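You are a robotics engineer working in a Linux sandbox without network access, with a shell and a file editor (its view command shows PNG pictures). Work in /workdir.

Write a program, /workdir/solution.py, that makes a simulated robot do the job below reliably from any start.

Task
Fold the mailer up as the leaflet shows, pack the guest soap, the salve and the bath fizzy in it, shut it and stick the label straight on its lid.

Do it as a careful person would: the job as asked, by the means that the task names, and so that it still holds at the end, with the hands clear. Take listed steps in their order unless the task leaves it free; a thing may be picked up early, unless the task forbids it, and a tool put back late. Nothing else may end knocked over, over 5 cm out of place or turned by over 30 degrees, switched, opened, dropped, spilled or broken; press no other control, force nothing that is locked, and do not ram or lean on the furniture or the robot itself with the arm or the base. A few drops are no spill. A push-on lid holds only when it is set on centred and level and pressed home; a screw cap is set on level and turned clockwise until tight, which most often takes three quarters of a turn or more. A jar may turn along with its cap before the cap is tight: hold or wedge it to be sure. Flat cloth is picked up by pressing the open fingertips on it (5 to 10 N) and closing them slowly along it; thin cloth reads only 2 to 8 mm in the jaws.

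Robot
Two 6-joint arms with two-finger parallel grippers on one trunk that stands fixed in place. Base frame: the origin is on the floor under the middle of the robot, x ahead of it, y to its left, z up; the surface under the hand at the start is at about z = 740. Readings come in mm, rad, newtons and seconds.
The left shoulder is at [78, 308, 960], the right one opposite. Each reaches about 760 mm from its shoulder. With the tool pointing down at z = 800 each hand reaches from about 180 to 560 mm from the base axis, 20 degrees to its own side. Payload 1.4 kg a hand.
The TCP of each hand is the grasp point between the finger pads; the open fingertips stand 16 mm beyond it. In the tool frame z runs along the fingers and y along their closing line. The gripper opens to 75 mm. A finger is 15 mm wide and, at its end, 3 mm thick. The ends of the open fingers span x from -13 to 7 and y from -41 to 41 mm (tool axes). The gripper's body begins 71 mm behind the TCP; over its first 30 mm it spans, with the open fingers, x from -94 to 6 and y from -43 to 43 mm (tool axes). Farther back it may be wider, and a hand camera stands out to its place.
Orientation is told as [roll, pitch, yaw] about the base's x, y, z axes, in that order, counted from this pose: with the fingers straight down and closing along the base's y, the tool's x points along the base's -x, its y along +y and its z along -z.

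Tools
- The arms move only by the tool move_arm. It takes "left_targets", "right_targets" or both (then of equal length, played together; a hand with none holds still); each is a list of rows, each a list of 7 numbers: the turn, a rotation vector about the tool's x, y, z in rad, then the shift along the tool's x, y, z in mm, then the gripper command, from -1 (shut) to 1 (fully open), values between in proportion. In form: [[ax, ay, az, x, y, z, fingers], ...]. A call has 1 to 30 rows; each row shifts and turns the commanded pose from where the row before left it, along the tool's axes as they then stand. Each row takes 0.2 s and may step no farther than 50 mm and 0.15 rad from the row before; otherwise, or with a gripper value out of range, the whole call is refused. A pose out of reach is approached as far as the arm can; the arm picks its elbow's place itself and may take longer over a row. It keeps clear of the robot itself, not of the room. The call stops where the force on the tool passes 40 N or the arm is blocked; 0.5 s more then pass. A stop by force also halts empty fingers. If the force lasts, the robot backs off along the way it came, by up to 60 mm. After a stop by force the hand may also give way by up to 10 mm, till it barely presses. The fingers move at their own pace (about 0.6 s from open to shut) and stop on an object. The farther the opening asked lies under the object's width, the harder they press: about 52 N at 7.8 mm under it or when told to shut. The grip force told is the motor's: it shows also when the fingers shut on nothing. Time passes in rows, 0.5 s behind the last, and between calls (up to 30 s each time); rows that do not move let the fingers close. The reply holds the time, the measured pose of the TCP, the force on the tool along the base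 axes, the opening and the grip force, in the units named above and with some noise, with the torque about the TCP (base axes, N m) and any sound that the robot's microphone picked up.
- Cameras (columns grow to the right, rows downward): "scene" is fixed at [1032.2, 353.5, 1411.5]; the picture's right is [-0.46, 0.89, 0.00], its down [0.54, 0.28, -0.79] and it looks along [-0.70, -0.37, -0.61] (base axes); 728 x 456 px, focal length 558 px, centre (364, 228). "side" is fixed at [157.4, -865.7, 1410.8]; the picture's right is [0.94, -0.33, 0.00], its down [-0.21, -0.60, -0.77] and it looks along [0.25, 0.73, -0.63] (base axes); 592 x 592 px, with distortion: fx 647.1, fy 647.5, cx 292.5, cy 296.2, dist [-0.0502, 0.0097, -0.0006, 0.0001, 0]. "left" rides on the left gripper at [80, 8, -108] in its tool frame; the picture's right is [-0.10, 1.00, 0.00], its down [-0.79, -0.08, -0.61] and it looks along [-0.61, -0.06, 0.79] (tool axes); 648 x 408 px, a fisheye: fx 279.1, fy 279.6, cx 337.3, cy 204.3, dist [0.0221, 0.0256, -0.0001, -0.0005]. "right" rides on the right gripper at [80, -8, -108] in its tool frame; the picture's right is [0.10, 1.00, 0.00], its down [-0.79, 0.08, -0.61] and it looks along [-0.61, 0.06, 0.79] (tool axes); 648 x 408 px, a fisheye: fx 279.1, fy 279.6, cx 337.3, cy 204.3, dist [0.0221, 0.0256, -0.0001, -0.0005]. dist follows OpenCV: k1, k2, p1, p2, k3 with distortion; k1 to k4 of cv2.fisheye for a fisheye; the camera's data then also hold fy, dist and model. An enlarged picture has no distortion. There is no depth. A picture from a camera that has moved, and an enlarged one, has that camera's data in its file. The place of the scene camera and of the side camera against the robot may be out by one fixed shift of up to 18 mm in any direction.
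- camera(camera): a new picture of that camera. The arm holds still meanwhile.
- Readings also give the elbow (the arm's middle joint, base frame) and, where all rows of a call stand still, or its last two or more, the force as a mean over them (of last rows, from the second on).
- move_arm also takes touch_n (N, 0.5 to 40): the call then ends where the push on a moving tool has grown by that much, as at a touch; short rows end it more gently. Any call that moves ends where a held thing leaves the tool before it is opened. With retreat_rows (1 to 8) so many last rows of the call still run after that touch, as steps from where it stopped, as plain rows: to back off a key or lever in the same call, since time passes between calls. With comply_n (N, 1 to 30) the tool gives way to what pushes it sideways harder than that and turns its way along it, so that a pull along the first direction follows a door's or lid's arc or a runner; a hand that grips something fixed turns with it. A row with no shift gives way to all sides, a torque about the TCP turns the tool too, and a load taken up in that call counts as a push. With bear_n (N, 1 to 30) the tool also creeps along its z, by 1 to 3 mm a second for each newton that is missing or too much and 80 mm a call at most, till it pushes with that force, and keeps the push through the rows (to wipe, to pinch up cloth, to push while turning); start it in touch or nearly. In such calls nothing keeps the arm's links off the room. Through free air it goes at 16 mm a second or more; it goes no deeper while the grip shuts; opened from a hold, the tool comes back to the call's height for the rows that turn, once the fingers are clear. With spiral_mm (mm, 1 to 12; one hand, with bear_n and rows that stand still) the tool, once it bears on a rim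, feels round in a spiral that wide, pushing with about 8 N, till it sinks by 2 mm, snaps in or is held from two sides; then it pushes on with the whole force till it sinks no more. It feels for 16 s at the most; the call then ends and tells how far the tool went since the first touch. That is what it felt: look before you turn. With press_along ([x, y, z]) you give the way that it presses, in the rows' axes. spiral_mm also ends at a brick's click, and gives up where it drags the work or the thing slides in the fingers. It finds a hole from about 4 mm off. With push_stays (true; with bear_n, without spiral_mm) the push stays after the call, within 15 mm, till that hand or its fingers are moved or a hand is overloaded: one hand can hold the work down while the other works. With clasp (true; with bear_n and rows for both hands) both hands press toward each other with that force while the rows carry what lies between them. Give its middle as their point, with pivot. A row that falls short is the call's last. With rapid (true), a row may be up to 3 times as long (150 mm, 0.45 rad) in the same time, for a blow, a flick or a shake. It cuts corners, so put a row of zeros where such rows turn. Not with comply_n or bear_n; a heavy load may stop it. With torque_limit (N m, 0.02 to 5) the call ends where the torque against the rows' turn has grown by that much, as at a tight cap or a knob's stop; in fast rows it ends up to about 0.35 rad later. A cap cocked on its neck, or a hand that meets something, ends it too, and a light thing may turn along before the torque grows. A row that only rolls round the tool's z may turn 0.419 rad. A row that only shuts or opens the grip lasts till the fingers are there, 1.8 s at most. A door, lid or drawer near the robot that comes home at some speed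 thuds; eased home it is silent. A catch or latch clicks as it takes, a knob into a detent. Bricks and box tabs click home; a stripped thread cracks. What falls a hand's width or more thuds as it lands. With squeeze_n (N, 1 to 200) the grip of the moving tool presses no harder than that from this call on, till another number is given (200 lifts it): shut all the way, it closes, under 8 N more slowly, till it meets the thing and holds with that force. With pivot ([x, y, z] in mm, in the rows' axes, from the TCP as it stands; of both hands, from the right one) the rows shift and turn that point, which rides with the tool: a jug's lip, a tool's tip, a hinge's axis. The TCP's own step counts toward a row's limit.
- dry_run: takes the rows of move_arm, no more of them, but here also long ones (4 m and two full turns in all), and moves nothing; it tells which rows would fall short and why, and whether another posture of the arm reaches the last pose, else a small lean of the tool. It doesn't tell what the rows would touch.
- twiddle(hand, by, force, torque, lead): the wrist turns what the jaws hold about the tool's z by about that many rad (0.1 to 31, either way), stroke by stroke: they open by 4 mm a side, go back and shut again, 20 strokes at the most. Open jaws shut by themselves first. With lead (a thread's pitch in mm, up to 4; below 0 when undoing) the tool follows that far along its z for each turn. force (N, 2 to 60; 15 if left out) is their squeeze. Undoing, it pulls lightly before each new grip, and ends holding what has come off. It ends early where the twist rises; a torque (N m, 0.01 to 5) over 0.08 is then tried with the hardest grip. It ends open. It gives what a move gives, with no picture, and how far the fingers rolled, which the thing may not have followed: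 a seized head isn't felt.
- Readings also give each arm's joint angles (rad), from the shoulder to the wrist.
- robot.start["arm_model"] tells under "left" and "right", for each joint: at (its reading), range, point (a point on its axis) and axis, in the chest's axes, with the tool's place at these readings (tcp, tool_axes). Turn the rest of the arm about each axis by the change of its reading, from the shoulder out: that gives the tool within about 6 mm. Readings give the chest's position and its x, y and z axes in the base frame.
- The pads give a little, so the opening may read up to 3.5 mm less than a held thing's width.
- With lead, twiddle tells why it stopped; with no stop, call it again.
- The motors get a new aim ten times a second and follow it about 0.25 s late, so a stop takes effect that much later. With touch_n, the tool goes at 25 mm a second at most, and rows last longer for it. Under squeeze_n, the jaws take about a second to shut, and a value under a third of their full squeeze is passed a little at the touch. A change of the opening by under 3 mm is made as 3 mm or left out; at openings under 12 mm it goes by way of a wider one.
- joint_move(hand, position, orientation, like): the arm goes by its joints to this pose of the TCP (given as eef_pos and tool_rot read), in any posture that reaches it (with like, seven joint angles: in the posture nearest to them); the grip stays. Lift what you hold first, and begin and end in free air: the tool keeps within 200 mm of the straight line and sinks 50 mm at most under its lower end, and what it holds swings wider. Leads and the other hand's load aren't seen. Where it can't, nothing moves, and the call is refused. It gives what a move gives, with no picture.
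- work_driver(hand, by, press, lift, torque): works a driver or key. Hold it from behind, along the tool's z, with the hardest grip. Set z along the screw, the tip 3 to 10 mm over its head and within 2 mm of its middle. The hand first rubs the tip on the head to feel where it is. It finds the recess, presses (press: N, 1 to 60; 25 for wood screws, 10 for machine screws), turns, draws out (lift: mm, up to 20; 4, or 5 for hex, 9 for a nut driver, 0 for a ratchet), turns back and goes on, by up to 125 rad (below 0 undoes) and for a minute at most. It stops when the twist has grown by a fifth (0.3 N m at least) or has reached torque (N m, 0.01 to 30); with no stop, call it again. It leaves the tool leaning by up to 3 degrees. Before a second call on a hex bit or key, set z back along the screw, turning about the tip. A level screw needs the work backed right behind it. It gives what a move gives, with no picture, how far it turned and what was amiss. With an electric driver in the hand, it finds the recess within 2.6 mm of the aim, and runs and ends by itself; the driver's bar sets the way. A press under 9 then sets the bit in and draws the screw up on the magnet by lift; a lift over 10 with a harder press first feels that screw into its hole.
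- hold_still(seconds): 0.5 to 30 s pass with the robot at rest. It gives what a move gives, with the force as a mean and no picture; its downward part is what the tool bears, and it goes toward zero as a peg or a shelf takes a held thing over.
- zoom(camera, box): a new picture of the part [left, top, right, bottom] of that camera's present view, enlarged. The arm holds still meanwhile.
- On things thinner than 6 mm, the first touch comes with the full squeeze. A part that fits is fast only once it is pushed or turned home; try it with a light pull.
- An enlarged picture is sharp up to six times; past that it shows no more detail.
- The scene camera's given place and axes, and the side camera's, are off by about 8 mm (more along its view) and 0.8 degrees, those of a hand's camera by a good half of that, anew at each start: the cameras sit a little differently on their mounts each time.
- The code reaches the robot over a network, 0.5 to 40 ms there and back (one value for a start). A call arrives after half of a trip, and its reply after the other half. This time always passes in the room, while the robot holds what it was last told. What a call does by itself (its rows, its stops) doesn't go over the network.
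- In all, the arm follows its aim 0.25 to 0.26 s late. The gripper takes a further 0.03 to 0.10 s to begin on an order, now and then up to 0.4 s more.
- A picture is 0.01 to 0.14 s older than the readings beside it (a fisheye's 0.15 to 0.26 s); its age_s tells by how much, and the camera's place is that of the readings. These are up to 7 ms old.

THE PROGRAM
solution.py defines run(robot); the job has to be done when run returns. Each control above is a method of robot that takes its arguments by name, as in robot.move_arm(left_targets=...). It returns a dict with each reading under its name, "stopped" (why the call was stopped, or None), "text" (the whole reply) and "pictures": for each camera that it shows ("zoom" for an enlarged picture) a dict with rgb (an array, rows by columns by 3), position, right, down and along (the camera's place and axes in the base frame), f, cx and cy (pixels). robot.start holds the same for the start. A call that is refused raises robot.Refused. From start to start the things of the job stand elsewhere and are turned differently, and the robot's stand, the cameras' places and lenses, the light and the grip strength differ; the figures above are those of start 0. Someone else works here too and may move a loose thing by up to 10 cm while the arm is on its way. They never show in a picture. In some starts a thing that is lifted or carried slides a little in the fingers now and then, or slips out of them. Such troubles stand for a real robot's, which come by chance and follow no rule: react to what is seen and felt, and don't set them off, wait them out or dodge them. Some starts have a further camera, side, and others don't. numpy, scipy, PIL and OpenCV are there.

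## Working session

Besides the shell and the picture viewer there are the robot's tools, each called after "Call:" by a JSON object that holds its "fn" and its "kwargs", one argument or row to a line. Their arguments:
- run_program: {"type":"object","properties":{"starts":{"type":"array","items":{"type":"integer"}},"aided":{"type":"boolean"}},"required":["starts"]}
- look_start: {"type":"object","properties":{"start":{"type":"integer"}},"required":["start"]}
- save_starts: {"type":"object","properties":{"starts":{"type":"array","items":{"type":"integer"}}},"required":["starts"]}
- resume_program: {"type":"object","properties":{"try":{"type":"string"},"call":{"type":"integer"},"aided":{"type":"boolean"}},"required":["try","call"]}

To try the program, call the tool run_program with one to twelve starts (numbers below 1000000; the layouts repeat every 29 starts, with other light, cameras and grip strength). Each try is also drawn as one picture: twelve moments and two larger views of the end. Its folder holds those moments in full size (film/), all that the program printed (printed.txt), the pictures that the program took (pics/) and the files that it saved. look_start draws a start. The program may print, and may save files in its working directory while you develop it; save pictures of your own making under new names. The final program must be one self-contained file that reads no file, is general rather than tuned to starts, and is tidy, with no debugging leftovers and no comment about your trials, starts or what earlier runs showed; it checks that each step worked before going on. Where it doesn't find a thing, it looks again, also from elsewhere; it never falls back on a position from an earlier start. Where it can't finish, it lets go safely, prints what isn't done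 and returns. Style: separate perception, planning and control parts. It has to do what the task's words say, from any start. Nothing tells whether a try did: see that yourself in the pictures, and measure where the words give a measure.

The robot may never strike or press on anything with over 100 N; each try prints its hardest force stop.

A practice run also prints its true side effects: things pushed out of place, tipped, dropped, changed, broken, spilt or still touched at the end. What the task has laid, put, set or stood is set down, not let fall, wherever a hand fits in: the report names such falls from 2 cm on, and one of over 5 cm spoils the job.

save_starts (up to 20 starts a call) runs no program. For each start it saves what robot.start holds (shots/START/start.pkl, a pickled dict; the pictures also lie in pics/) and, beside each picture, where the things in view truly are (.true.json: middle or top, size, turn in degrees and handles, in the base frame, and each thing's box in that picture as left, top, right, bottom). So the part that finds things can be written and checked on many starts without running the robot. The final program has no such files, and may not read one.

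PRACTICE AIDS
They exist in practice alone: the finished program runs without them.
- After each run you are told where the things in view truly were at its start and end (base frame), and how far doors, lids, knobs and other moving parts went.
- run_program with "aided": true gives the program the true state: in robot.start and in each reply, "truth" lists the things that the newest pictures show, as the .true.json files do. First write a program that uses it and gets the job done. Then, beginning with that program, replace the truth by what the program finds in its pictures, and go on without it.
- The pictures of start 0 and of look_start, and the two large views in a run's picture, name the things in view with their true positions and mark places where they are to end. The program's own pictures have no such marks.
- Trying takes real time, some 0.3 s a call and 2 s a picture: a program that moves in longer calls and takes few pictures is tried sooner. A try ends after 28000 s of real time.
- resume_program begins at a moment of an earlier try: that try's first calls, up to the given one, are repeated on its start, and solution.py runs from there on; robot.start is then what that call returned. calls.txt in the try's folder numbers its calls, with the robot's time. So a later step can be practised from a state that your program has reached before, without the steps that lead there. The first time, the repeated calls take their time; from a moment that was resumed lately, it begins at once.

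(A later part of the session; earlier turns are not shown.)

View /workdir/start0/pics/000_side.png

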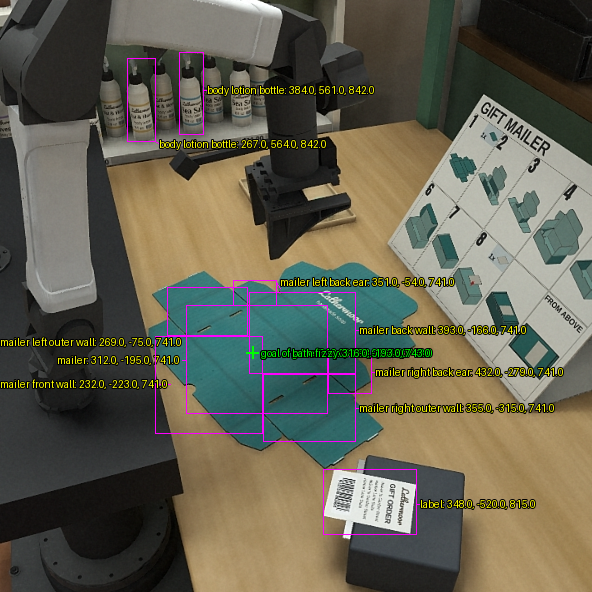

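```bash
cd /workdir && python3 summ.py; ls runs; ls runs/001*/pics | head -20; cat shots/0/pics/000_side.true.json | python3 -c "
import json,sys
d=json.load(sys.stdin)
for t in (d if isinstance(d,list) else d.get('things',d)): print(t)
" | cut -c1-330
```

```text
== 0 ['scene', 'right', 'left', 'side'] [287.9, 421.6, 997.7] [336.1, -205.1, 956.9] [-0.0, 0.0, 960.1] [60.0, 300.0, -40.9] [1032.2  353.5 1411.5] (456, 728, 3) (408, 648, 3) fisheye
    mailer [312.0, -195.0, 741.0] [196.0, 113.0, 3.0] -70.0
    guest soap [507.0, 251.0, 757.0] [70.0, 48.0, 24.0] 5.0
    mailer inside [316.0, -193.0, 743.0] [152.0, 86.0] -70.0
    salve [477.0, 180.0, 756.0] [48.0, 48.0, 22.0] -3.0
    bath fizzy [545.0, 135.0, 756.0] [48.0, 48.0, 22.0] -178.0
    label [348.0, -520.0, 815.0] [60.0, 90.0, 0.0] -123.0
== 1 ['scene', 'right', 'left', 'side'] [294.9, 559.0, 957.1] [325.9, -77.3, 956.9] [-0.0, -0.0, 960.0] [60.0, 300.0, -40.9] [ 242.2 -780.5 1437. ] (456, 728, 3) (408, 648, 3) fisheye
    mailer [418.0, -62.0, 741.0] [196.0, 113.0, 3.0] -76.0
    guest soap [462.0, 316.0, 757.0] [70.0, 48.0, 24.0] 133.0
    mailer inside [422.0, -61.0, 743.0] [152.0, 86.0] -76.0
    salve [537.0, 336.0, 756.0] [48.0, 48.0, 22.0] 125.0
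    bath fizzy [530.0, 417.0, 756.0] [48.0, 48.0, 22.0] -50.0
    label [507.0, -433.0, 815.0] [60.0, 90.0, 0.0] -101.0
== 2 ['scene', 'right', 'left', 'side'] [271.3, 38.5, 989.1] [337.8, -205.5, 956.5] [0.0, 0.2, 960.1] [60.0, 300.0, -40.9] [ 670.9  401.1 1550.4] (456, 728, 3) (408, 648, 3) fisheye
    mailer [387.0, -167.0, 741.0] [196.0, 113.0, 3.0] -59.0
    guest soap [347.0, 208.0, 757.0] [70.0, 48.0, 24.0] 61.0
    mailer inside [390.0, -165.0, 743.0] [152.0, 86.0] -59.0
    salve [388.0, 142.0, 756.0] [48.0, 48.0, 22.0] 53.0
    bath fizzy [463.0, 173.0, 756.0] [48.0, 48.0, 22.0] -122.0
    label [478.0, -509.0, 815.0] [60.0, 90.0, 0.0] -128.0
== 3 ['scene', 'right', 'left', 'side'] [244.1, 480.9, 1012.6] [275.8, -441.1, 1013.8] [0.1, 0.1, 960.1] [60.0, 300.0, -40.9] [1207.9  285.6 1419.8] (456, 728, 3) (408, 648, 3) fisheye
    mailer [417.0, -44.0, 741.0] [196.0, 113.0, 3.0] -102.0
    guest soap [525.0, 282.0, 757.0] [70.0, 48.0, 24.0] 115.0
    mailer inside [420.0, -45.0, 743.0] [152.0, 86.0] -102.0
    salve [602.0, 278.0, 756.0] [48.0, 48.0, 22.0] 107.0
    bath fizzy [620.0, 357.0, 756.0] [48.0, 48.0, 22.0] -68.0
    label [502.0, -438.0, 815.0] [60.0, 90.0, 0.0] -72.0
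== 4 ['scene', 'right', 'left', 'side'] [347.2, 186.5, 956.6] [356.7, -170.2, 956.9] [-0.1, -0.0, 960.1] [60.0, 300.0, -40.9] [ 133.  -763.2 1381.9] (456, 728, 3) (408, 648, 3) fisheye
    mailer [323.0, -90.0, 741.0] [196.0, 113.0, 3.0] -118.0
    guest soap [416.0, 209.0, 757.0] [70.0, 48.0, 24.0] 154.0
    mailer inside [326.0, -92.0, 743.0] [152.0, 86.0] -118.0
    salve [478.0, 255.0, 756.0] [48.0, 48.0, 22.0] 146.0
    bath fizzy [443.0, 328.0, 756.0] [48.0, 48.0, 22.0] -29.0
    label [447.0, -443.0, 815.0] [60.0, 90.0, 0.0] -106.0
    gift order tray [442.0, 257.0, 747.0] [170.0, 220.0, 14.0] 151.0
== 5 ['scene', 'right', 'left', 'side'] [351.4, 179.1, 956.9] [277.6, -437.4, 1014.2] [-0.2, 0.1, 960.0] [60.0, 300.0, -40.9] [ -10.4 -886.1 2242.5] (456, 728, 3) (408, 648, 3) fisheye
    mailer [437.0, -54.0, 741.0] [196.0, 113.0, 3.0] -107.0
    guest soap [399.0, 266.0, 757.0] [70.0, 48.0, 24.0] 135.0
    mailer inside [441.0, -55.0, 743.0] [152.0, 86.0] -107.0
    salve [473.0, 288.0, 756.0] [48.0, 48.0, 22.0] 127.0
    bath fizzy [464.0, 368.0, 756.0] [48.0, 48.0, 22.0] -48.0
    label [568.0, -396.0, 815.0] [60.0, 90.0, 0.0] -124.0
    gift order tray [440.0, 303.0, 747.0] [170.0, 220.0, 14.0] 132.0
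== 6 ['scene', 'right', 'left', 'side'] [320.1, 230.9, 976.9] [323.1, -86.9, 956.8] [-0.0, 0.1, 959.9] [60.0, 300.0, -40.9] [1306.6  -17.3 1680.8] (456, 728, 3) (408, 648, 3) fisheye
    mailer [226.0, -90.0, 741.0] [196.0, 113.0, 3.0] -100.0
    guest soap [346.0, 340.0, 757.0] [70.0, 48.0, 24.0] 126.0
    mailer inside [230.0, -91.0, 743.0] [152.0, 86.0] -100.0
    salve [423.0, 350.0, 756.0] [48.0, 48.0, 22.0] 118.0
    bath fizzy [427.0, 431.0, 756.0] [48.0, 48.0, 22.0] -57.0
    label [388.0, -433.0, 815.0] [60.0, 90.0, 0.0] -60.0
== 7 ['scene', 'right', 'left', 'side'] [253.8, 471.7, 1023.3] [316.3, -107.8, 957.1] [-0.1, -0.1, 959.9] [60.0, 300.0, -40.9] [ 104.8 -710.5 1499.2] (456, 728, 3) (408, 648, 3) fisheye
    mailer [421.0, -43.0, 741.0] [196.0, 113.0, 3.0] -95.0
    guest soap [693.0, 312.0, 757.0] [70.0, 48.0, 24.0] -30.0
    mailer inside [425.0, -43.0, 743.0] [152.0, 86.0] -95.0
    salve [627.0, 271.0, 756.0] [48.0, 48.0, 22.0] -38.0
    bath fizzy [657.0, 195.0, 756.0] [48.0, 48.0, 22.0] 147.0
    label [602.0, -473.0, 815.0] [60.0, 90.0, 0.0] -65.0
== 8 ['scene', 'right', 'left', 'side'] [328.6, 220.8, 956.5] [262.2, -71.6, 980.7] [0.1, 0.0, 960.0] [60.0, 300.0, -40.9] [1020.5  117.2 1445.4] (456, 728, 3) (408, 648, 3) fisheye
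    mailer [267.0, -109.0, 741.0] [196.0, 113.0, 3.0] -61.0
    guest soap [313.0, 368.0, 757.0] [70.0, 48.0, 24.0] 83.0
    mailer inside [270.0, -107.0, 743.0] [152.0, 86.0] -61.0
    salve [376.0, 323.0, 756.0] [48.0, 48.0, 22.0] 75.0
    bath fizzy [434.0, 380.0, 756.0] [48.0, 48.0, 22.0] -100.0
    label [429.0, -409.0, 815.0] [60.0, 90.0, 0.0] -63.0
    gift order tray [367.0, 358.0, 747.0] [170.0, 220.0, 14.0] 80.0
== 9 ['scene', 'right', 'left', 'side'] [317.8, 233.7, 956.5] [266.5, -58.8, 956.7] [-0.0, 0.0, 960.0] [60.0, 300.0, -40.9] [ 276.1 -875.3 1366.1] (456, 728, 3) (408, 648, 3) fisheye
    mailer [259.0, -78.0, 741.0] [196.0, 113.0, 3.0] -107.0
    guest soap [397.0, 395.0, 757.0] [70.0, 48.0, 24.0] 7.0
    mailer inside [263.0, -79.0, 743.0] [152.0, 86.0] -107.0
    salve [369.0, 323.0, 756.0] [48.0, 48.0, 22.0] -1.0
    bath fizzy [438.0, 281.0, 756.0] [48.0, 48.0, 22.0] -176.0
    label [341.0, -442.0, 815.0] [60.0, 90.0, 0.0] -103.0
    gift order tray [401.0, 340.0, 747.0] [170.0, 220.0, 14.0] 4.0
== 10 ['scene', 'right', 'left', 'side'] [291.2, 165.2, 1003.8] [314.4, -114.9, 995.5] [0.1, 0.1, 960.0] [60.0, 300.0, -40.9] [1274.2 -451.2 1507.3] (456, 728, 3) (408, 648, 3) fisheye
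    mailer [268.0, -75.0, 741.0] [196.0, 113.0, 3.0] -61.0
    guest soap [346.0, 281.0, 757.0] [70.0, 48.0, 24.0] 123.0
    mailer inside [271.0, -73.0, 743.0] [152.0, 86.0] -61.0
    salve [423.0, 288.0, 756.0] [48.0, 48.0, 22.0] 115.0
    bath fizzy [430.0, 369.0, 756.0] [48.0, 48.0, 22.0] -60.0
    label [373.0, -353.0, 815.0] [60.0, 90.0, 0.0] -110.0
== 11 ['scene', 'right', 'left', 'side'] [265.8, 460.3, 956.2] [291.2, -162.8, 987.6] [-0.1, 0.1, 959.8] [60.0, 300.0, -40.9] [   7.1  415.5 1687.3] (456, 728, 3) (408, 648, 3) fisheye
    mailer [260.0, -120.0, 741.0] [196.0, 113.0, 3.0] -80.0
    guest soap [545.0, 230.0, 757.0] [70.0, 48.0, 24.0] -123.0
    mailer inside [264.0, -120.0, 743.0] [152.0, 86.0] -80.0
    salve [508.0, 298.0, 756.0] [48.0, 48.0, 22.0] -131.0
    bath fizzy [431.0, 272.0, 756.0] [48.0, 48.0, 22.0] 54.0
    label [358.0, -508.0, 815.0] [60.0, 90.0, 0.0] -59.0
== 12 ['scene', 'right', 'left', 'side'] [325.1, 226.9, 956.4] [270.1, -38.1, 956.7] [0.1, -0.0, 959.7] [60.0, 300.0, -40.9] [-445.4 -935.2 1993.4] (456, 728, 3) (408, 648, 3) fisheye
    mailer [384.0, -6.0, 741.0] [196.0, 113.0, 3.0] -85.0
    guest soap [316.0, 333.0, 757.0] [70.0, 48.0, 24.0] 109.0
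    mailer inside [388.0, -5.0, 743.0] [152.0, 86.0] -85.0
    salve [393.0, 321.0, 756.0] [48.0, 48.0, 22.0] 101.0
    bath fizzy [419.0, 397.0, 756.0] [48.0, 48.0, 22.0] -74.0
    label [420.0, -360.0, 815.0] [60.0, 90.0, 0.0] -58.0
    gift order tray [369.0, 348.0, 747.0] [170.0, 220.0, 14.0] 106.0
== 13 ['scene', 'right', 'left', 'side'] [229.9, 499.5, 1019.2] [270.2, -46.1, 956.7] [0.1, -0.1, 960.0] [60.0, 300.0, -40.9] [1066.   257.  1426.9] (456, 728, 3) (408, 648, 3) fisheye
    mailer [273.0, -21.0, 741.0] [196.0, 113.0, 3.0] -124.0
    guest soap [457.0, 297.0, 757.0] [70.0, 48.0, 24.0] 126.0
    mailer inside [276.0, -23.0, 743.0] [152.0, 86.0] -124.0
    salve [534.0, 308.0, 756.0] [48.0, 48.0, 22.0] 118.0
    bath fizzy [537.0, 389.0, 756.0] [48.0, 48.0, 22.0] -57.0
    label [356.0, -434.0, 815.0] [60.0, 90.0, 0.0] -94.0
== 14 ['scene', 'right', 'left', 'side'] [263.9, 458.8, 1006.6] [346.1, -190.2, 956.5] [-0.1, 0.1, 960.1] [60.0, 300.0, -40.9] [  446.2 -1211.2  1596.5] (456, 728, 3) (408, 648, 3) fisheye
    mailer [417.0, -109.0, 741.0] [196.0, 113.0, 3.0] -101.0
    guest soap [441.0, 313.0, 757.0] [70.0, 48.0, 24.0] 26.0
    mailer inside [421.0, -110.0, 743.0] [152.0, 86.0] -101.0
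    salve [438.0, 236.0, 756.0] [48.0, 48.0, 22.0] 18.0
    bath fizzy [517.0, 218.0, 756.0] [48.0, 48.0, 22.0] -157.0
    label [548.0, -496.0, 815.0] [60.0, 90.0, 0.0] -74.0
== 15 ['scene', 'right', 'left', 'side'] [289.7, 424.2, 958.4] [338.0, -202.5, 956.8] [-0.0, -0.0, 960.1] [60.0, 300.0, -40.9] [1021.   346.5 1421.5] (456, 728, 3) (408, 648, 3) fisheye
    mailer [287.0, -198.0, 741.0] [196.0, 113.0, 3.0] -57.0
    guest soap [476.0, 254.0, 757.0] [70.0, 48.0, 24.0] 7.0
    mailer inside [291.0, -196.0, 743.0] [152.0, 86.0] -57.0
    salve [449.0, 182.0, 756.0] [48.0, 48.0, 22.0] -1.0
    bath fizzy [518.0, 140.0, 756.0] [48.0, 48.0, 22.0] -176.0
    label [448.0, -500.0, 815.0] [60.0, 90.0, 0.0] -82.0
== 16 ['scene', 'right', 'left', 'side'] [296.3, 557.8, 957.8] [267.6, -52.9, 956.6] [0.1, 0.1, 959.9] [60.0, 300.0, -40.9] [ 523.8 -504.1 1668. ] (456, 728, 3) (408, 648, 3) fisheye
    mailer [432.0, -14.0, 741.0] [196.0, 113.0, 3.0] -86.0
    guest soap [553.0, 353.0, 757.0] [70.0, 48.0, 24.0] 9.0
    mailer inside [436.0, -14.0, 743.0] [152.0, 86.0] -86.0
    salve [528.0, 280.0, 756.0] [48.0, 48.0, 22.0] 1.0
    bath fizzy [598.0, 240.0, 756.0] [48.0, 48.0, 22.0] -174.0
    label [525.0, -379.0, 815.0] [60.0, 90.0, 0.0] -122.0
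== 17 ['scene', 'right', 'left', 'side'] [272.4, 35.4, 956.7] [293.4, -264.0, 1002.9] [-0.0, 0.1, 960.1] [60.0, 300.0, -40.9] [1014.8 -132.6 1468. ] (456, 728, 3) (408, 648, 3) fisheye
    mailer [214.0, -201.0, 741.0] [196.0, 113.0, 3.0] -112.0
    guest soap [220.0, 176.0, 757.0] [70.0, 48.0, 24.0] 135.0
    mailer inside [217.0, -203.0, 743.0] [152.0, 86.0] -112.0
    salve [294.0, 199.0, 756.0] [48.0, 48.0, 22.0] 127.0
    bath fizzy [284.0, 279.0, 756.0] [48.0, 48.0, 22.0] -48.0
    label [432.0, -520.0, 815.0] [60.0, 90.0, 0.0] -56.0
    gift order tray [261.0, 213.0, 747.0] [170.0, 220.0, 14.0] 132.0
== 18 ['scene', 'right', 'left', 'side'] [243.8, 482.0, 1007.0] [275.4, -439.6, 1002.3] [0.1, -0.2, 959.8] [60.0, 300.0, -40.9] [ 193.  -710.4 1963. ] (456, 728, 3) (408, 648, 3) fisheye
    mailer [493.0, -88.0, 741.0] [196.0, 113.0, 3.0] -122.0
    guest soap [539.0, 281.0, 757.0] [70.0, 48.0, 24.0] 161.0
    mailer inside [496.0, -90.0, 743.0] [152.0, 86.0] -122.0
    salve [596.0, 334.0, 756.0] [48.0, 48.0, 22.0] 153.0
    bath fizzy [553.0, 402.0, 756.0] [48.0, 48.0, 22.0] -22.0
    label [501.0, -384.0, 815.0] [60.0, 90.0, 0.0] -114.0
    label feeder [536.0, -399.0, 777.0] [120.0, 118.0, 75.0] -114.0
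== 19 ['scene', 'right', 'left', 'side'] [246.8, 479.7, 949.8] [310.4, -121.3, 957.1] [0.0, 0.2, 960.0] [60.0, 300.0, -40.9] [-209.3 -450.9 1504.1] (456, 728, 3) (408, 648, 3) fisheye
    mailer [291.0, -41.0, 741.0] [196.0, 113.0, 3.0] -114.0
    guest soap [469.0, 232.0, 757.0] [70.0, 48.0, 24.0] 118.0
    mailer inside [295.0, -42.0, 743.0] [152.0, 86.0] -114.0
    salve [546.0, 232.0, 756.0] [48.0, 48.0, 22.0] 110.0
    bath fizzy [560.0, 312.0, 756.0] [48.0, 48.0, 22.0] -65.0
    label [415.0, -429.0, 815.0] [60.0, 90.0, 0.0] -118.0
001_start0
003_start7
004_start0
005_start0
006_start3
007_start3
008_start3
009_start3
010_start3
011_start3
012_start3
013_start3
014_start3
015_start3
016_start3
017_start3
018_start3
019_start3
020_start3
021_start3
022_start3
023_start3
024_start3
000_left.json
000_left.png
000_right.json
000_right.png
000_scene.json
000_scene.png
000_side.json
000_side.png
001_zoom.json
001_zoom.png
002_zoom.json
002_zoom.png
003_zoom.json
003_zoom.png
004_zoom.json
004_zoom.png
005_zoom.json
005_zoom.png
006_zoom.json
006_zoom.png
{'name': 'mailer', 'centre': [312.0, -195.0, 741.0], 'size': [196.0, 113.0, 3.0], 'yaw': -70.0, 'tilt': 0, 'foot_top_z': [740.0, 743.0], 'box': [186, 305, 327, 413]}
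{'name': 'guest soap', 'centre': [507.0, 251.0, 757.0], 'size': [70.0, 48.0, 24.0], 'yaw': 5.0, 'tilt': 0, 'foot_top_z': [745.0, 769.0]}
{'name': 'mailer inside', 'top': [316.0, -193.0, 743.0], 'size': [152.0, 86.0], 'yaw': -70.0}
{'name': 'salve', 'centre': [477.0, 180.0, 756.0], 'size': [48.0, 48.0, 22.0], 'yaw': -3.0, 'tilt': 0, 'foot_top_z': [745.0, 767.0]}
{'name': 'bath fizzy', 'centre': [545.0, 135.0, 756.0], 'size': [48.0, 48.0, 22.0], 'yaw': -178.0, 'tilt': 0, 'foot_top_z': [745.0, 767.0]}
{'name': 'label', 'centre': [348.0, -520.0, 815.0], 'size': [60.0, 90.0, 0.0], 'yaw': -123.0, 'tilt': 0, 'foot_top_z': [814.0, 816.0], 'box': [323, 469, 416, 534]}
{'name': 'mailer back wall', 'centre': [393.0, -166.0, 741.0], 'moves': 'turns', 'axis': [0.34, -0.94, 0.0], 'pivot': [365.0, -176.0, 741.0], 'now': -0.0, 'shut_open': [90.0, 0.0], 'box': [249, 292, 355, 373]}
{'name': 'body lotion bottle', 'centre': [267.0, 564.0, 842.0], 'size': [46.0, 59.0, 183.0], 'yaw': 1.0, 'tilt': 0, 'foot_top_z': [750.0, 933.0], 'box': [127, 58, 155, 141]}
{'name': 'body wash bottle', 'centre': [385.0, 572.0, 1155.0], 'size': [46.0, 46.0, 170.0], 'yaw': 0.0, 'tilt': 0, 'foot_top_z': [1070.0, 1240.0]}
{'name': 'mailer front wall', 'centre': [232.0, -223.0, 741.0], 'moves': 'turns', 'axis': [-0.34, 0.94, 0.0], 'pivot': [259.0, -214.0, 741.0], 'now': 0.0, 'shut_open': [90.0, 0.0], 'box': [155, 336, 262, 433]}
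{'name': 'mailer right outer wall', 'centre': [355.0, -315.0, 741.0], 'moves': 'turns', 'axis': [-0.94, -0.34, 0.0], 'pivot': [345.0, -287.0, 741.0], 'now': -0.0, 'shut_open': [90.0, 0.0], 'box': [263, 374, 355, 441]}
{'name': 'body lotion bottle', 'centre': [384.0, 561.0, 842.0], 'size': [46.0, 59.0, 183.0], 'yaw': -2.0, 'tilt': 0, 'foot_top_z': [750.0, 933.0], 'box': [179, 52, 203, 134]}
{'name': 'body wash bottle', 'centre': [326.0, 613.0, 1155.0], 'size': [46.0, 46.0, 170.0], 'yaw': 7.0, 'tilt': 0, 'foot_top_z': [1070.0, 1240.0]}
{'name': 'mailer right back ear', 'centre': [432.0, -279.0, 741.0], 'handles': [[434.0, -299.0, 741.0]], 'moves': 'turns', 'axis': [-0.94, -0.34, 0.0], 'pivot': [425.0, -255.0, 741.0], 'now': 0.0, 'shut_open': [90.0, 0.0], 'box': [328, 356, 371, 393]}
{'name': 'mailer left outer wall', 'centre': [269.0, -75.0, 741.0], 'moves': 'turns', 'axis': [0.94, 0.34, 0.0], 'pivot': [279.0, -102.0, 741.0], 'now': -0.0, 'shut_open': [90.0, 0.0], 'box': [167, 287, 247, 335]}
{'name': 'mailer left back ear', 'centre': [351.0, -54.0, 741.0], 'handles': [[341.0, -36.0, 741.0]], 'moves': 'turns', 'axis': [0.94, 0.34, 0.0], 'pivot': [362.0, -76.0, 741.0], 'now': 0.0, 'shut_open': [90.0, 0.0], 'box': [233, 280, 276, 305]}
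```

```bash
cd /workdir && ls runs/003_start7/pics/*.png runs/001_start0/pics/*.png; cat mont.py; python3 -c "
import cv2,glob
for f in sorted(glob.glob('runs/003_start7/pics/*zoom.png')): print(f,cv2.imread(f).shape)
"; grep -v '^ *$' runs/024_start3/*.txt | grep -i -E 'mailer|side eff' | cut -c1-260 | head -40; ls runs/024_start3
```

```text
runs/001_start0/pics/000_left.png
runs/001_start0/pics/000_right.png
runs/001_start0/pics/000_scene.png
runs/001_start0/pics/000_side.png
runs/001_start0/pics/001_zoom.png
runs/001_start0/pics/002_zoom.png
runs/001_start0/pics/003_zoom.png
runs/001_start0/pics/004_zoom.png
runs/001_start0/pics/005_zoom.png
runs/001_start0/pics/006_zoom.png
runs/001_start0/pics/007_zoom.png
runs/001_start0/pics/008_zoom.png
runs/001_start0/pics/009_zoom.png
runs/001_start0/pics/010_zoom.png
runs/003_start7/pics/000_left.png
runs/003_start7/pics/000_right.png
runs/003_start7/pics/000_scene.png
runs/003_start7/pics/000_side.png
runs/003_start7/pics/001_zoom.png
runs/003_start7/pics/002_zoom.png
runs/003_start7/pics/003_zoom.png
runs/003_start7/pics/004_zoom.png
runs/003_start7/pics/005_zoom.png
runs/003_start7/pics/006_zoom.png
runs/003_start7/pics/007_zoom.png
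runs/003_start7/pics/008_zoom.png
runs/003_start7/pics/009_zoom.png
import sys, cv2, numpy as np
# usage: mont.py out cols width files...
out,cols,w=sys.argv[1],int(sys.argv[2]),int(sys.argv[3])
ims=[]
for f in sys.argv[4:]:
    im=cv2.imread(f); h=int(im.shape[0]*w/im.shape[1]); im=cv2.resize(im,(w,h),interpolation=cv2.INTER_AREA)
    cv2.putText(im,f.split('/')[-1][:-4],(3,14),0,0.45,(0,255,255),1); ims.append(im)
H=max(i.shape[0] for i in ims)
ims=[np.pad(i,((0,H-i.shape[0]),(0,0),(0,0))) for i in ims]
while len(ims)%cols: ims.append(np.zeros_like(ims[0]))
cv2.imwrite(out,np.vstack([np.hstack(ims[i:i+cols]) for i in range(0,len(ims),cols)]))
runs/003_start7/pics/001_zoom.png (456, 728, 3)
runs/003_start7/pics/002_zoom.png (456, 728, 3)
runs/003_start7/pics/003_zoom.png (456, 728, 3)
runs/003_start7/pics/004_zoom.png (456, 728, 3)
runs/003_start7/pics/005_zoom.png (456, 728, 3)
runs/003_start7/pics/006_zoom.png (456, 728, 3)
runs/003_start7/pics/007_zoom.png (456, 728, 3)
runs/003_start7/pics/008_zoom.png (456, 728, 3)
runs/003_start7/pics/009_zoom.png (456, 728, 3)
calls.txt
ck_label.pkl
film
film.png
log.txt
p01_pre.png
p02_in.png
p03_shut.png
p04_up20.png
p05_up80.png
p06_held.png
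p07_z60.png
p08_z30.png
p09_z16.png
p10_open.png
p11_back.png
p12_end.png
pics
printed.txt
rec.pkl
solution.py
```

```bash
cd /workdir && python3 mont.py tmp/m.png 3 560 runs/003_start7/pics/00[1-9]_zoom.png
```

```text
(no output)
```

View /workdir/tmp/m.png

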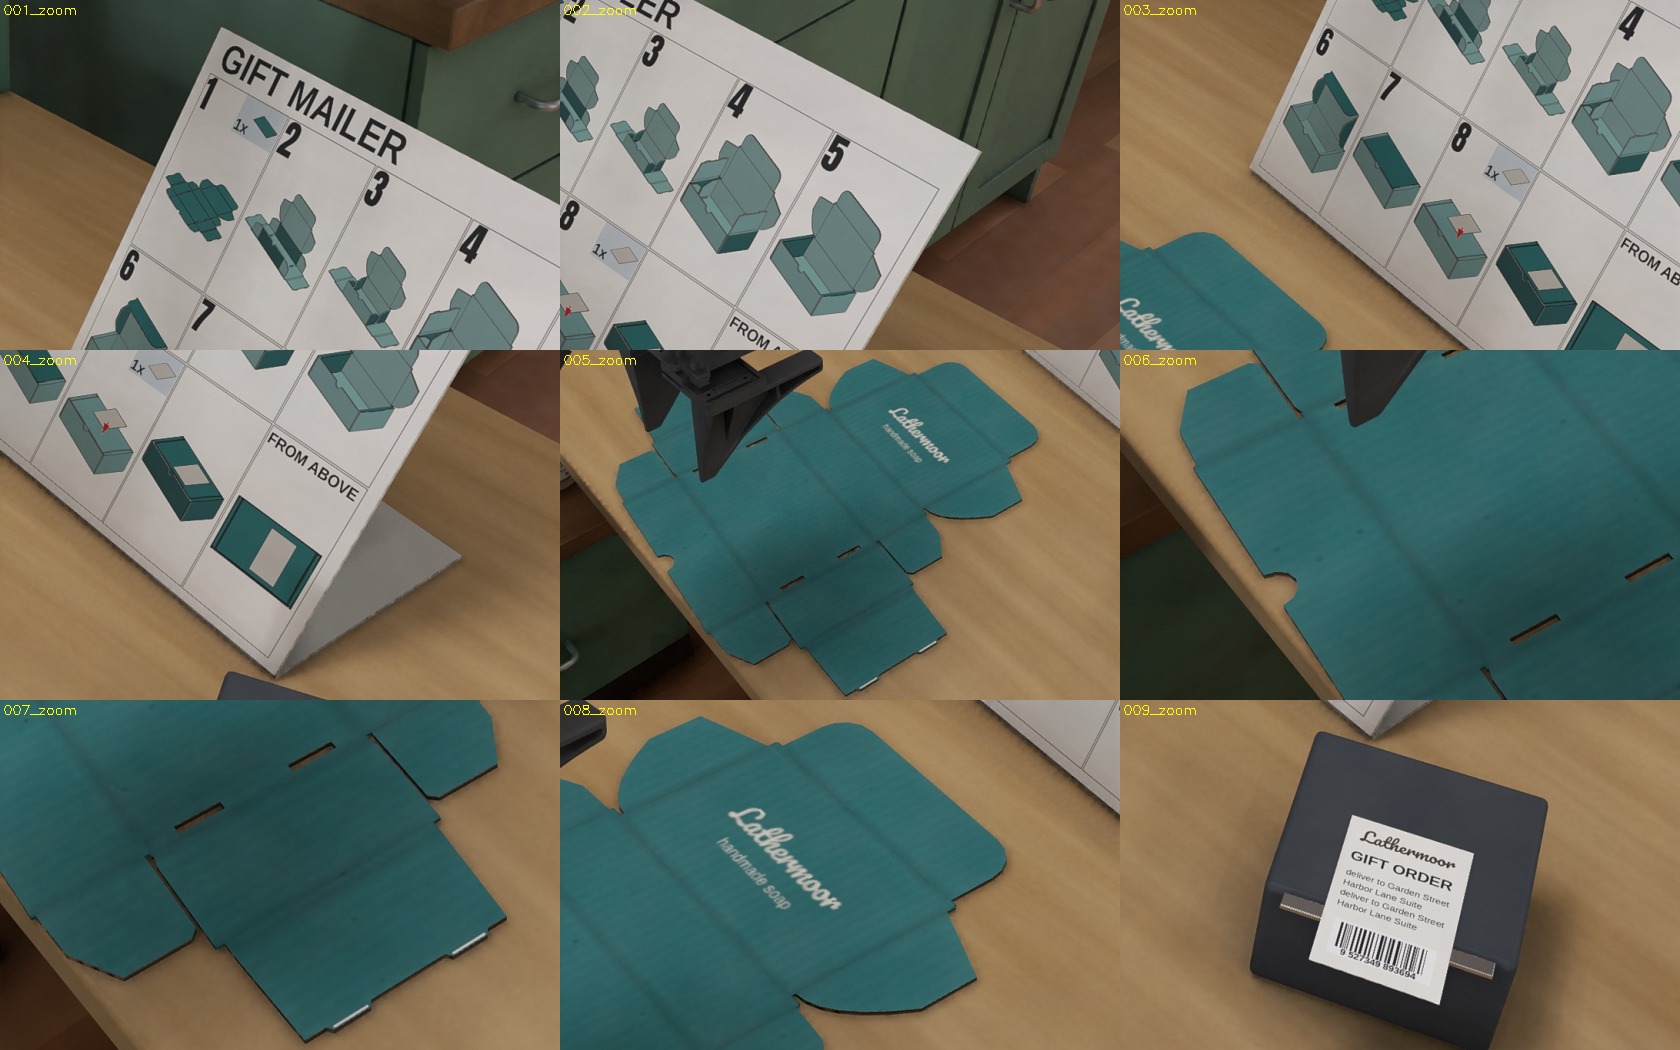

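```bash
cd /workdir
cat > des.py <<'E'
"""design helpers"""
from sim import *
from scipy.optimize import differential_evolution
np.set_printoptions(suppress=True, linewidth=170, precision=1)
FLIP=np.diag([-1.,1,1,1])
def mir(h,p): return p if h=='right' else FLIP@p@MIRROR
class Geo:
    def __init__(s,box,**kw):
        s.s=Sim(box=box,**kw); s.B=on_table(*box); m=s.s.m; m.geom_margin[m.geom_contype>1]=.03; m.opt.enableflags=0
        s.nm=[m.geom(i).name.rstrip('+-') for i in range(m.ngeom)]; s.q0=s.s.d.qpos.copy()
    def set(s,poses,angles):
        d=s.s.d; d.qpos[:]=s.q0; mg=99
        for i,h in enumerate(HANDS):
            if h in poses:
                p,g=poses[h]; p=s.B@p; d.qpos[8*i:8*i+6]=joint_angles(h,p)-[0,0,0,0,np.pi/2,0]; d.qpos[8*i+6:8*i+8]=g/2000; mg=min(mg,np.degrees(joint_margin(h,p)))
        for n,a in angles.items(): d.qpos[s.s.adr[s.s.names.index(n)]]=np.radians(a)
        mujoco.mj_kinematics(s.s.m,d); return mg
    def clear(s,poses,angles,ok=()):
        mg=s.set(poses,angles); m,d=s.s.m,s.s.d; mujoco.mj_collision(m,d); best=(30,''); ini=[h[0].upper() for h in poses]
        for (a,b),x in zip(d.contact.geom,d.contact.dist*1000):
            if x<best[0]:
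                k=sorted((s.nm[a],s.nm[b]))
                if k[0][0] in ini and (k[1][0] in ini or k[1][0] not in 'LR') and not any(u in k[0] and v in k[1] for u,v in ok): best=(x,'/'.join(k))
        return min(best,(mg*1.5,'joint'))
def search(geos,make,bounds,ok=(),seed=0,it=25,pop=8):
    def f(x,v=False):
        r=min((*g.clear(p,a,ok),i) for p,a in make(x) for i,g in enumerate(geos))
        return r if v else -r[0]
    r=differential_evolution(f,bounds,seed=seed,maxiter=it,popsize=pop,polish=False,tol=0); w=f(r.x,True)
    print(r.x.round(0),round(w[0],1),w[1:]); return r.x
E
cat > tmp/d1.py <<'E'
import sys; sys.path.insert(0,'/workdir')
from des import *
geos=[Geo(b,feeder=(b[0]+60,b[1]-310,-90)) for b in[(295,-190,-90),(295,-20,-90),(370,-160,-90),(370,-10,-90)]]
for h in HANDS:
  for X in (30,55,80):
    for hd in ((-170,-50),(-50,70)):
        print(h,X,end=' ')
        search(geos,lambda x:[({h:(mir(h,grip((X,x[0],4),x[1],x[2:4])),0)},{'back':w,'lid':8}) for w in(115,137)],[(-100,-30),hd,(0,62),(-50,20)],ok=[('fin0',''),('fin1','table'),('fin1','front'),('fin1','bottom'),('fin1','outer')],it=18,pop=6)
E
python3 build.py; time python3 tmp/d1.py
```

```text
left 30 [ -94. -141.   45.   -4.] -4.6 ('Lbody/beam', 1)
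left 30 [-33.  57.  55. -17.] -16.2 ('Lbody/left flap', 1)
left 55 [ -98. -135.   44.    0.] -2.5 ('Lbody/left flap', 1)
left 55 [-93.   3.  52.  -5.] -13.3 ('Lbody/beam', 1)
left 80 [ -97. -138.   43.    0.] -1.3 ('Lbody/beam', 1)
left 80 [-81.  -4.  49. -12.] -6.5 ('Lbody/beam', 1)
right 30 [ -89. -145.   43.   -6.] -4.7 ('Rbody/lid', 1)
right 30 [-49.  -3.   6. -34.] -16.8 ('Rcyl/beam', 0)
right 55 [ -76. -152.   43.  -14.] -4.2 ('Rcamarm/beam', 0)
right 55 [-99.  -5.  51.  -4.] -15.1 ('Rfin3/tuck', 1)
right 80 [ -80. -156.   38.  -10.] -3.9 ('Rbody/beam', 1)
right 80 [-70. -11.  48. -20.] -7.5 ('Rfin3/tuck', 0)
real	0m17.647s
user	0m17.694s
sys	0m0.124s
```

```bash
cd /workdir && cat > src/45_folds.py <<'E'
# The strokes below are laid out in the box frame for the right hand; `for_hand` mirrors them.

class Waypoint:
    """Where a hand is to be, how far open, and with what force (N) it is to push there.

    With `finger`, the position is that of the inner face of the finger that lies in that direction.
    """

    def __init__(self, position, heading, lean=(0, 0), opening=0.0, force=(0, 0, 0), finger=None):
        self.pose = grip(position, heading, lean)
        if finger is not None:
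            self.pose = self.pose @ pose((0, -np.sign(self.pose[:3, 1] @ finger) * opening / 2, 0))
        self.opening = opening
        self.force = np.array(force, float)

    def but(self, shift=(0, 0, 0), back=0.0, **changes):
        """A copy that is shifted, drawn back along the fingers, or otherwise changed."""
        result = copy.copy(self)
        vars(result).update(changes)
        result.pose = pose(shift) @ result.pose @ pose((0, 0, -back))
        return result

    def against(self, direction, newtons=0.0):
        """A copy whose fingertips' foremost corner in that direction, not their middle, is there."""
        reach = np.abs(np.asarray(direction) @ self.pose[:3, :2]) @ (TIP_WIDTH / 2, TIP_THICKNESS)
        return self.but(-reach * np.asarray(direction), force=newtons * np.asarray(direction))


def for_hand(hand, stroke):
    if hand == "right":
        return stroke
    flip = np.diag([-1.0, 1.0, 1.0, 1.0])
    return [step.but(pose=flip @ step.pose @ MIRROR, force=flip[:3, :3] @ step.force) for step in stroke]


def pushing_panel(name, spot, angles, heading, lean, newtons=0.0):
    """Shut fingertips on the outer face of a panel, at a spot given as in the flat blank."""
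    frame = panel_frames(angles)[name]
    return Waypoint(apply(frame, (*spot, 0)), heading, lean).against(frame[:3, 2], newtons)


def pin_down(spot, heading, lean, height=110):
    """A fingertip comes down on the flat card and keeps it from sliding."""
    touch = Waypoint((*spot, CARD), heading, lean).against(DOWN)
    return [touch.but((0, 0, height)), touch.but((0, 0, 6)), touch.but(force=18 * DOWN)]


def catch_edge(edge, outward, heading, lean, opening):
    """One finger comes down on the table beside a flat panel's edge and presses against it."""
    outward = np.array([*outward, 0.0])
    touch = Waypoint((*edge, 0), heading, lean * outward[:2], opening, finger=outward)
    beside = touch.but(5 * outward)
    return [beside.but((0, 0, 60)), beside.but((0, 0, 6)), beside.but((0, 0, -0.7)),
            touch.but((0, 0, -0.7), force=-2 * outward), touch.but(force=-THRUST * outward)]


def raise_lid():
    """Pick up the right flap by its edge, get a finger under the lid, and lift lid and back wall."""
    def fork(position, lean, thrust=0.0):
        return Waypoint(position, -90, (lean, 0), 40, (-thrust, 0, 0), RIGHTWARD)

    stroke = catch_edge((135, 173), (1, 0), -90, 14, 40)
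    stroke += [fork((134, 173, 9), 14, THRUST), fork((131, 173, 19), 22, THRUST),
               fork((112, 173, 22), 45), fork((96, 160, 28), 52)]
    return stroke + [fork(apply(panel_frames({"back": a})["back"], (90, 130, 0)), 52)
                     for a in (30, 45, 60, 75)]


def fold_back_wall(start):
    angles = np.linspace(start - 12, OVERFOLD, 10)
    stroke = [pushing_panel("back", (np.interp(a, (60, 100), (80, 60)), np.interp(a, (70, 100), (123, 104))),
                            {"back": a}, -90, (54, 0), np.interp(a, (start, OVERFOLD), (0, 2.5)))
              for a in angles]
    return [stroke[0].but((70, 0, 90)), stroke[0].but((70, 0, 25)), stroke[0].but((35, 0, 8))] + stroke


def fold_front_wall():
    def fork(angle, radius, lean, thrust=0.0, push=0.0):
        frame = panel_frames({"front": angle})["front"]
        return Waypoint(apply(frame, (60, -56.5 - radius, 0)), 0, (0, -lean), 36,
                        frame[:3, :3] @ (0, thrust, push), FORWARD)

    stroke = catch_edge((60, -114.3), (0, -1), 0, 12, 36)
    stroke += [fork(a, 57.8, 12, THRUST) for a in (8, 16, 24, 32)]
    return stroke + [fork(a, 45, np.interp(a, (60, 100), (18, 0)), push=a / 55)
                     for a in np.linspace(45, OVERFOLD, 8)]


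def fold_ear(wall, angles):
    name, end = f"right {wall} ear", {"front": -1, "back": 1}[wall]
    heading, lean = {"front": (0, (25, -5)), "back": (-90, (48, -10))}[wall]
    stroke = [pushing_panel(name, (133, end * 84), {wall: angles[wall] + 4 * cosd(a), name: a},
                            heading, lean, max(a, 0) / 170) for a in np.linspace(-25, OVERFOLD, 9)]
    return [stroke[0].but((40, 0, 70)), stroke[0].but((40, 0, 10))] + stroke


def raise_wing():
    def fork(angle, radius, lean, thrust=0.0):
        along = np.array([cosd(angle), 0, sind(angle)])
        return Waypoint((98, 0, 0) + radius * along, -90, (lean, 0), 40, -thrust * along, RIGHTWARD)

    stroke = catch_edge((218.5, 0), (1, 0), -90, 14, 40)
    return stroke + [fork(4, 120, 14, THRUST), fork(9, 118, 18, THRUST), fork(14, 100, 35), fork(20, 85, 35),
                     fork(32, 75, 35), fork(45, 62, 35), fork(60, 52, 30), fork(80, 48, 25)]


def roll_wing():
    """The inner finger pushes the wing upright and over; both then straddle the double wall."""
    def lead(x, z, lean, opening=0.0):
        return Waypoint((x, -14, z), -90, (lean, -16), opening, finger=-RIGHTWARD)

    return [lead(200, 130, 25), lead(195, 60, 40), lead(160, 62, 40), lead(130, 85, 35), lead(100, 98, 25),
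            lead(75, 94, 10), lead(60, 78, 0, 25), lead(56, 64, 0, 52), lead(56, 40, 0, 52),
            lead(58, 20, 0, 46), lead(75, 18, 0, 26), lead(88, 18, 0, 13), lead(95, 18, 0, 0)]


E
python3 - <<'E'
import re
p='/workdir/src/00_head.py'; s=open(p).read()
s=s.replace('import cv2\n','import copy\n\nimport cv2\n')
s=s.replace('OTHER = {"left": "right", "right": "left"}\n','OTHER = {"left": "right", "right": "left"}\nRIGHTWARD, FORWARD, DOWN = np.diag([1.0, -1.0, -1.0])\n')
open(p,'w').write(s)
p='/workdir/src/20_arm.py'; s=open(p).read()
s=s.replace('FULL_GAP = 75.0\n','FULL_GAP, TIP_WIDTH, TIP_THICKNESS = 75.0, 12.0, 2.5\n'); open(p,'w').write(s)
p='/workdir/src/40_plan.py'; s=open(p).read()
s=s.replace('def grip(','OVERFOLD = 136.0    # card that is held this far over springs back to nearly square\nTHRUST = 5.0        # N against a cut edge, so that friction can lift it\n\n\ndef grip(',1); open(p,'w').write(s)
E
cat >> des.py <<'E'
class D(Job):
    def __init__(s,**kw): s.sim=Sim(**kw); Job.__init__(s,s.sim); s.see(); s.views=((-90,8),(0,8)); s.at=(60,0,70); s.span=190
    def see(s): s.box=on_table(*place_of(s.sim.frame())); s.angles=s.sim.angles()
    def go(s,h,st,speed=50,**o): return s.rig.move({h:[(pushing(h,s.box@w.pose,s.box[:3,:3]@w.force),w.opening) for w in for_hand(h,st)]},speed,**o)
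    def do(s,h,st,tag='',each=False,snaps=()):
        s.travel({h:s.box@for_hand(h,st)[0].pose},st[0].opening)
        for i,w in enumerate(st):
            s.go(h,[w])
            if each: print(' ',s.sim.report(f'{i}',True))
            if i in snaps or i-len(st) in snaps: s.sim.snap(f'{tag}{i}',s.views,s.at,s.span,250)
        if tag: s.rep(tag)
        s.last=st[-1]; return st
    def rep(s,tag): print(s.sim.report(tag))
    def off(s,h,*shifts):
        s.go(h,[s.last.but(x,force=(0,0,0)) for x in shifts],100)
    def unpin(s,h,st): s.go(h,st[1::-1],100)
E
cat > tmp/d2.py <<'E'
import sys; sys.path.insert(0,'/workdir')
from des import *
j=D(box=(350,-60,-90),feeder=(480,-380,-90),k=1e-3)
pin=j.do('left',pin_down((10,-5),0,(25,-8)),'pin')
j.do('right',raise_lid(),'lid',True,(6,8,10,-1))
j.off('right',(10,35,-15),(75,40,25),(75,0,120)); j.rep('off'); j.unpin('left',pin); j.see()
pin=j.do('left',pin_down((135,-15),-90,(35,0)),'pin')
j.do('right',fold_back_wall(j.angles['back']),'back',True,(3,6,8,-1)); j.rig.wait(6)
j.off('right',(0,30,25),(0,60,25),(100,60,45),(110,0,120)); j.rep('off')
j.sim.save(2)
E
python3 build.py; time python3 tmp/d2.py
```

```text
pin t7 [350.0, -60.0, -90.0]  | 
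  0 t10 [350.0, -60.0, -90.0]  | Lfin0/bottom 19.8
  1 t12 [350.0, -60.0, -90.0]  | Lfin0/bottom 19.6
  2 t12 [350.0, -60.0, -90.0]  | Lfin0/bottom 19.5
  3 t13 [350.0, -60.0, -90.0]  | Lfin0/bottom 19.4, Rfin0/right flap 1.7
  4 t13 [350.0, -60.0, -90.0]  | Lfin0/bottom 19.4, Rfin0/right flap 3
  5 t14 [350.0, -60.0, -90.0] rf=6 | Lfin0/bottom 19.3, Rfin0/right flap 2.6
  6 t14 [350.0, -60.0, -90.0] rf=22 | Lfin0/bottom 19.3, Rfin0/right flap 5.8
  7 t15 [350.1, -59.9, -89.9] rf=21 | Lfin0/bottom 19.6, Rfin0/right flap 12
  8 t16 [349.9, -58.7, -89.1] rf=20 | Lfin0/bottom 28.1, Rfin0/right flap 21.9
  9 t18 [349.9, -58.7, -89.1] rf=34 | Lfin0/bottom 24.7, Rfin0/right flap 19.5
  10 t18 [349.9, -58.7, -89.1] rf=34 | Lfin0/bottom 19.9
  11 t19 [349.9, -58.7, -89.1] rf=34 | Lfin0/bottom 19.9
  12 t20 [349.9, -58.7, -89.1] rf=34 | Lfin0/bottom 19.8
lid t20 [349.9, -58.7, -89.1] rf=34 | 
off t22 [349.9, -58.7, -89.1] rf=34 | 
pin t32 [349.9, -58.8, -89.1] rf=34 | 
  0 t33 [349.9, -58.8, -89.1] rf=34 | Lfin0/left outer 22.2
  1 t35 [349.9, -58.9, -89.1] rf=34 | Lfin0/left outer 20.6, Rcyl/feeder 7.2
  2 t36 [349.9, -58.9, -89.1] rf=34 | Lfin0/left outer 19.1, Rcyl/feeder 30.3, Rwrist/feeder 11.7
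  3 t37 [350.1, -58.8, -89.1] rf=46 | Lfin0/left outer 24.8, Rwrist/feeder 13.7, Rfin0/table 21.6, Rfin1/right flap 2.9, Rfin0/right flap 2.2
  4 t38 [350.2, -58.8, -89.0] rf=49 | Rfin0/table 14.6, Lfin0/left outer 26.6, Rfin0/right flap 5.3, Rfin1/right flap 0.8
  5 t39 [350.5, -58.4, -88.9] lfe=5 lbe=5 lo=5 rf=44 | Lfin0/left outer 26.8, Rfin0/right flap 4.1, Rfin1/right flap 0.8
  6 t39 [349.6, -57.9, -89.1] back=9 lfe=8 lbe=8 lo=9 rf=39 | Lfin0/left outer 25, Rfin1/right flap 1, Rfin0/back 5.6, Rfin0/right flap 2.5
  7 t40 [343.8, -57.7, -91.3] back=9 lfe=12 lbe=12 lo=13 ro=-3 rf=39 | Lfin0/left outer 21.9, Rfin0/back 7.7, Rfin0/right flap 9.2
  8 t41 [337.3, -56.7, -93.6] back=8 lfe=16 lbe=16 lo=16 ro=-3 rf=39 | Lfin0/left outer 23, Rfin0/back 4.1, Rfin0/right flap 6.5, Rfin0/lid 6
  9 t42 [332.0, -56.3, -95.4] back=9 lfe=12 lbe=13 lo=13 rf=41 | Lfin0/left outer 32.7, Rfin0/back 7.1, Rfin0/right flap 6, Rfin1/right flap 0.5
  10 t42 [329.9, -57.3, -96.0] back=31 lid=-5 lfe=8 lbe=4 rf=53 | Lfin0/left outer 28.3, Rfin0/back 19.3, Rfin0/right flap 15.9, Rfin1/right flap 0.9
  11 t43 [329.6, -56.9, -96.1] back=40 lid=-5 lfe=8 lbe=4 rf=53 | Lfin0/left outer 25.9, Rfin0/back 21.4, Rfin0/right flap 16.9, Rfin1/right flap 1.5, FORCE right 40
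  12 t44 [326.6, -55.0, -97.2] back=35 lfe=8 lbe=4 rf=53 | Lfin0/left outer 28, Rfin0/back 22.4, Rfin0/right flap 17.4, Rfin1/right flap 1.1, FORCE right 41
back t44 [326.6, -55.0, -97.2] back=35 lfe=8 lbe=4 rf=53 | 
off t53 [328.9, -52.4, -96.5] back=15 lid=-5 lfe=12 lbe=13 rf=39 | Rfin1/right flap 3, Rbody/right flap 3.7
real	0m5.396s
user	0m5.337s
sys	0m0.206s
```

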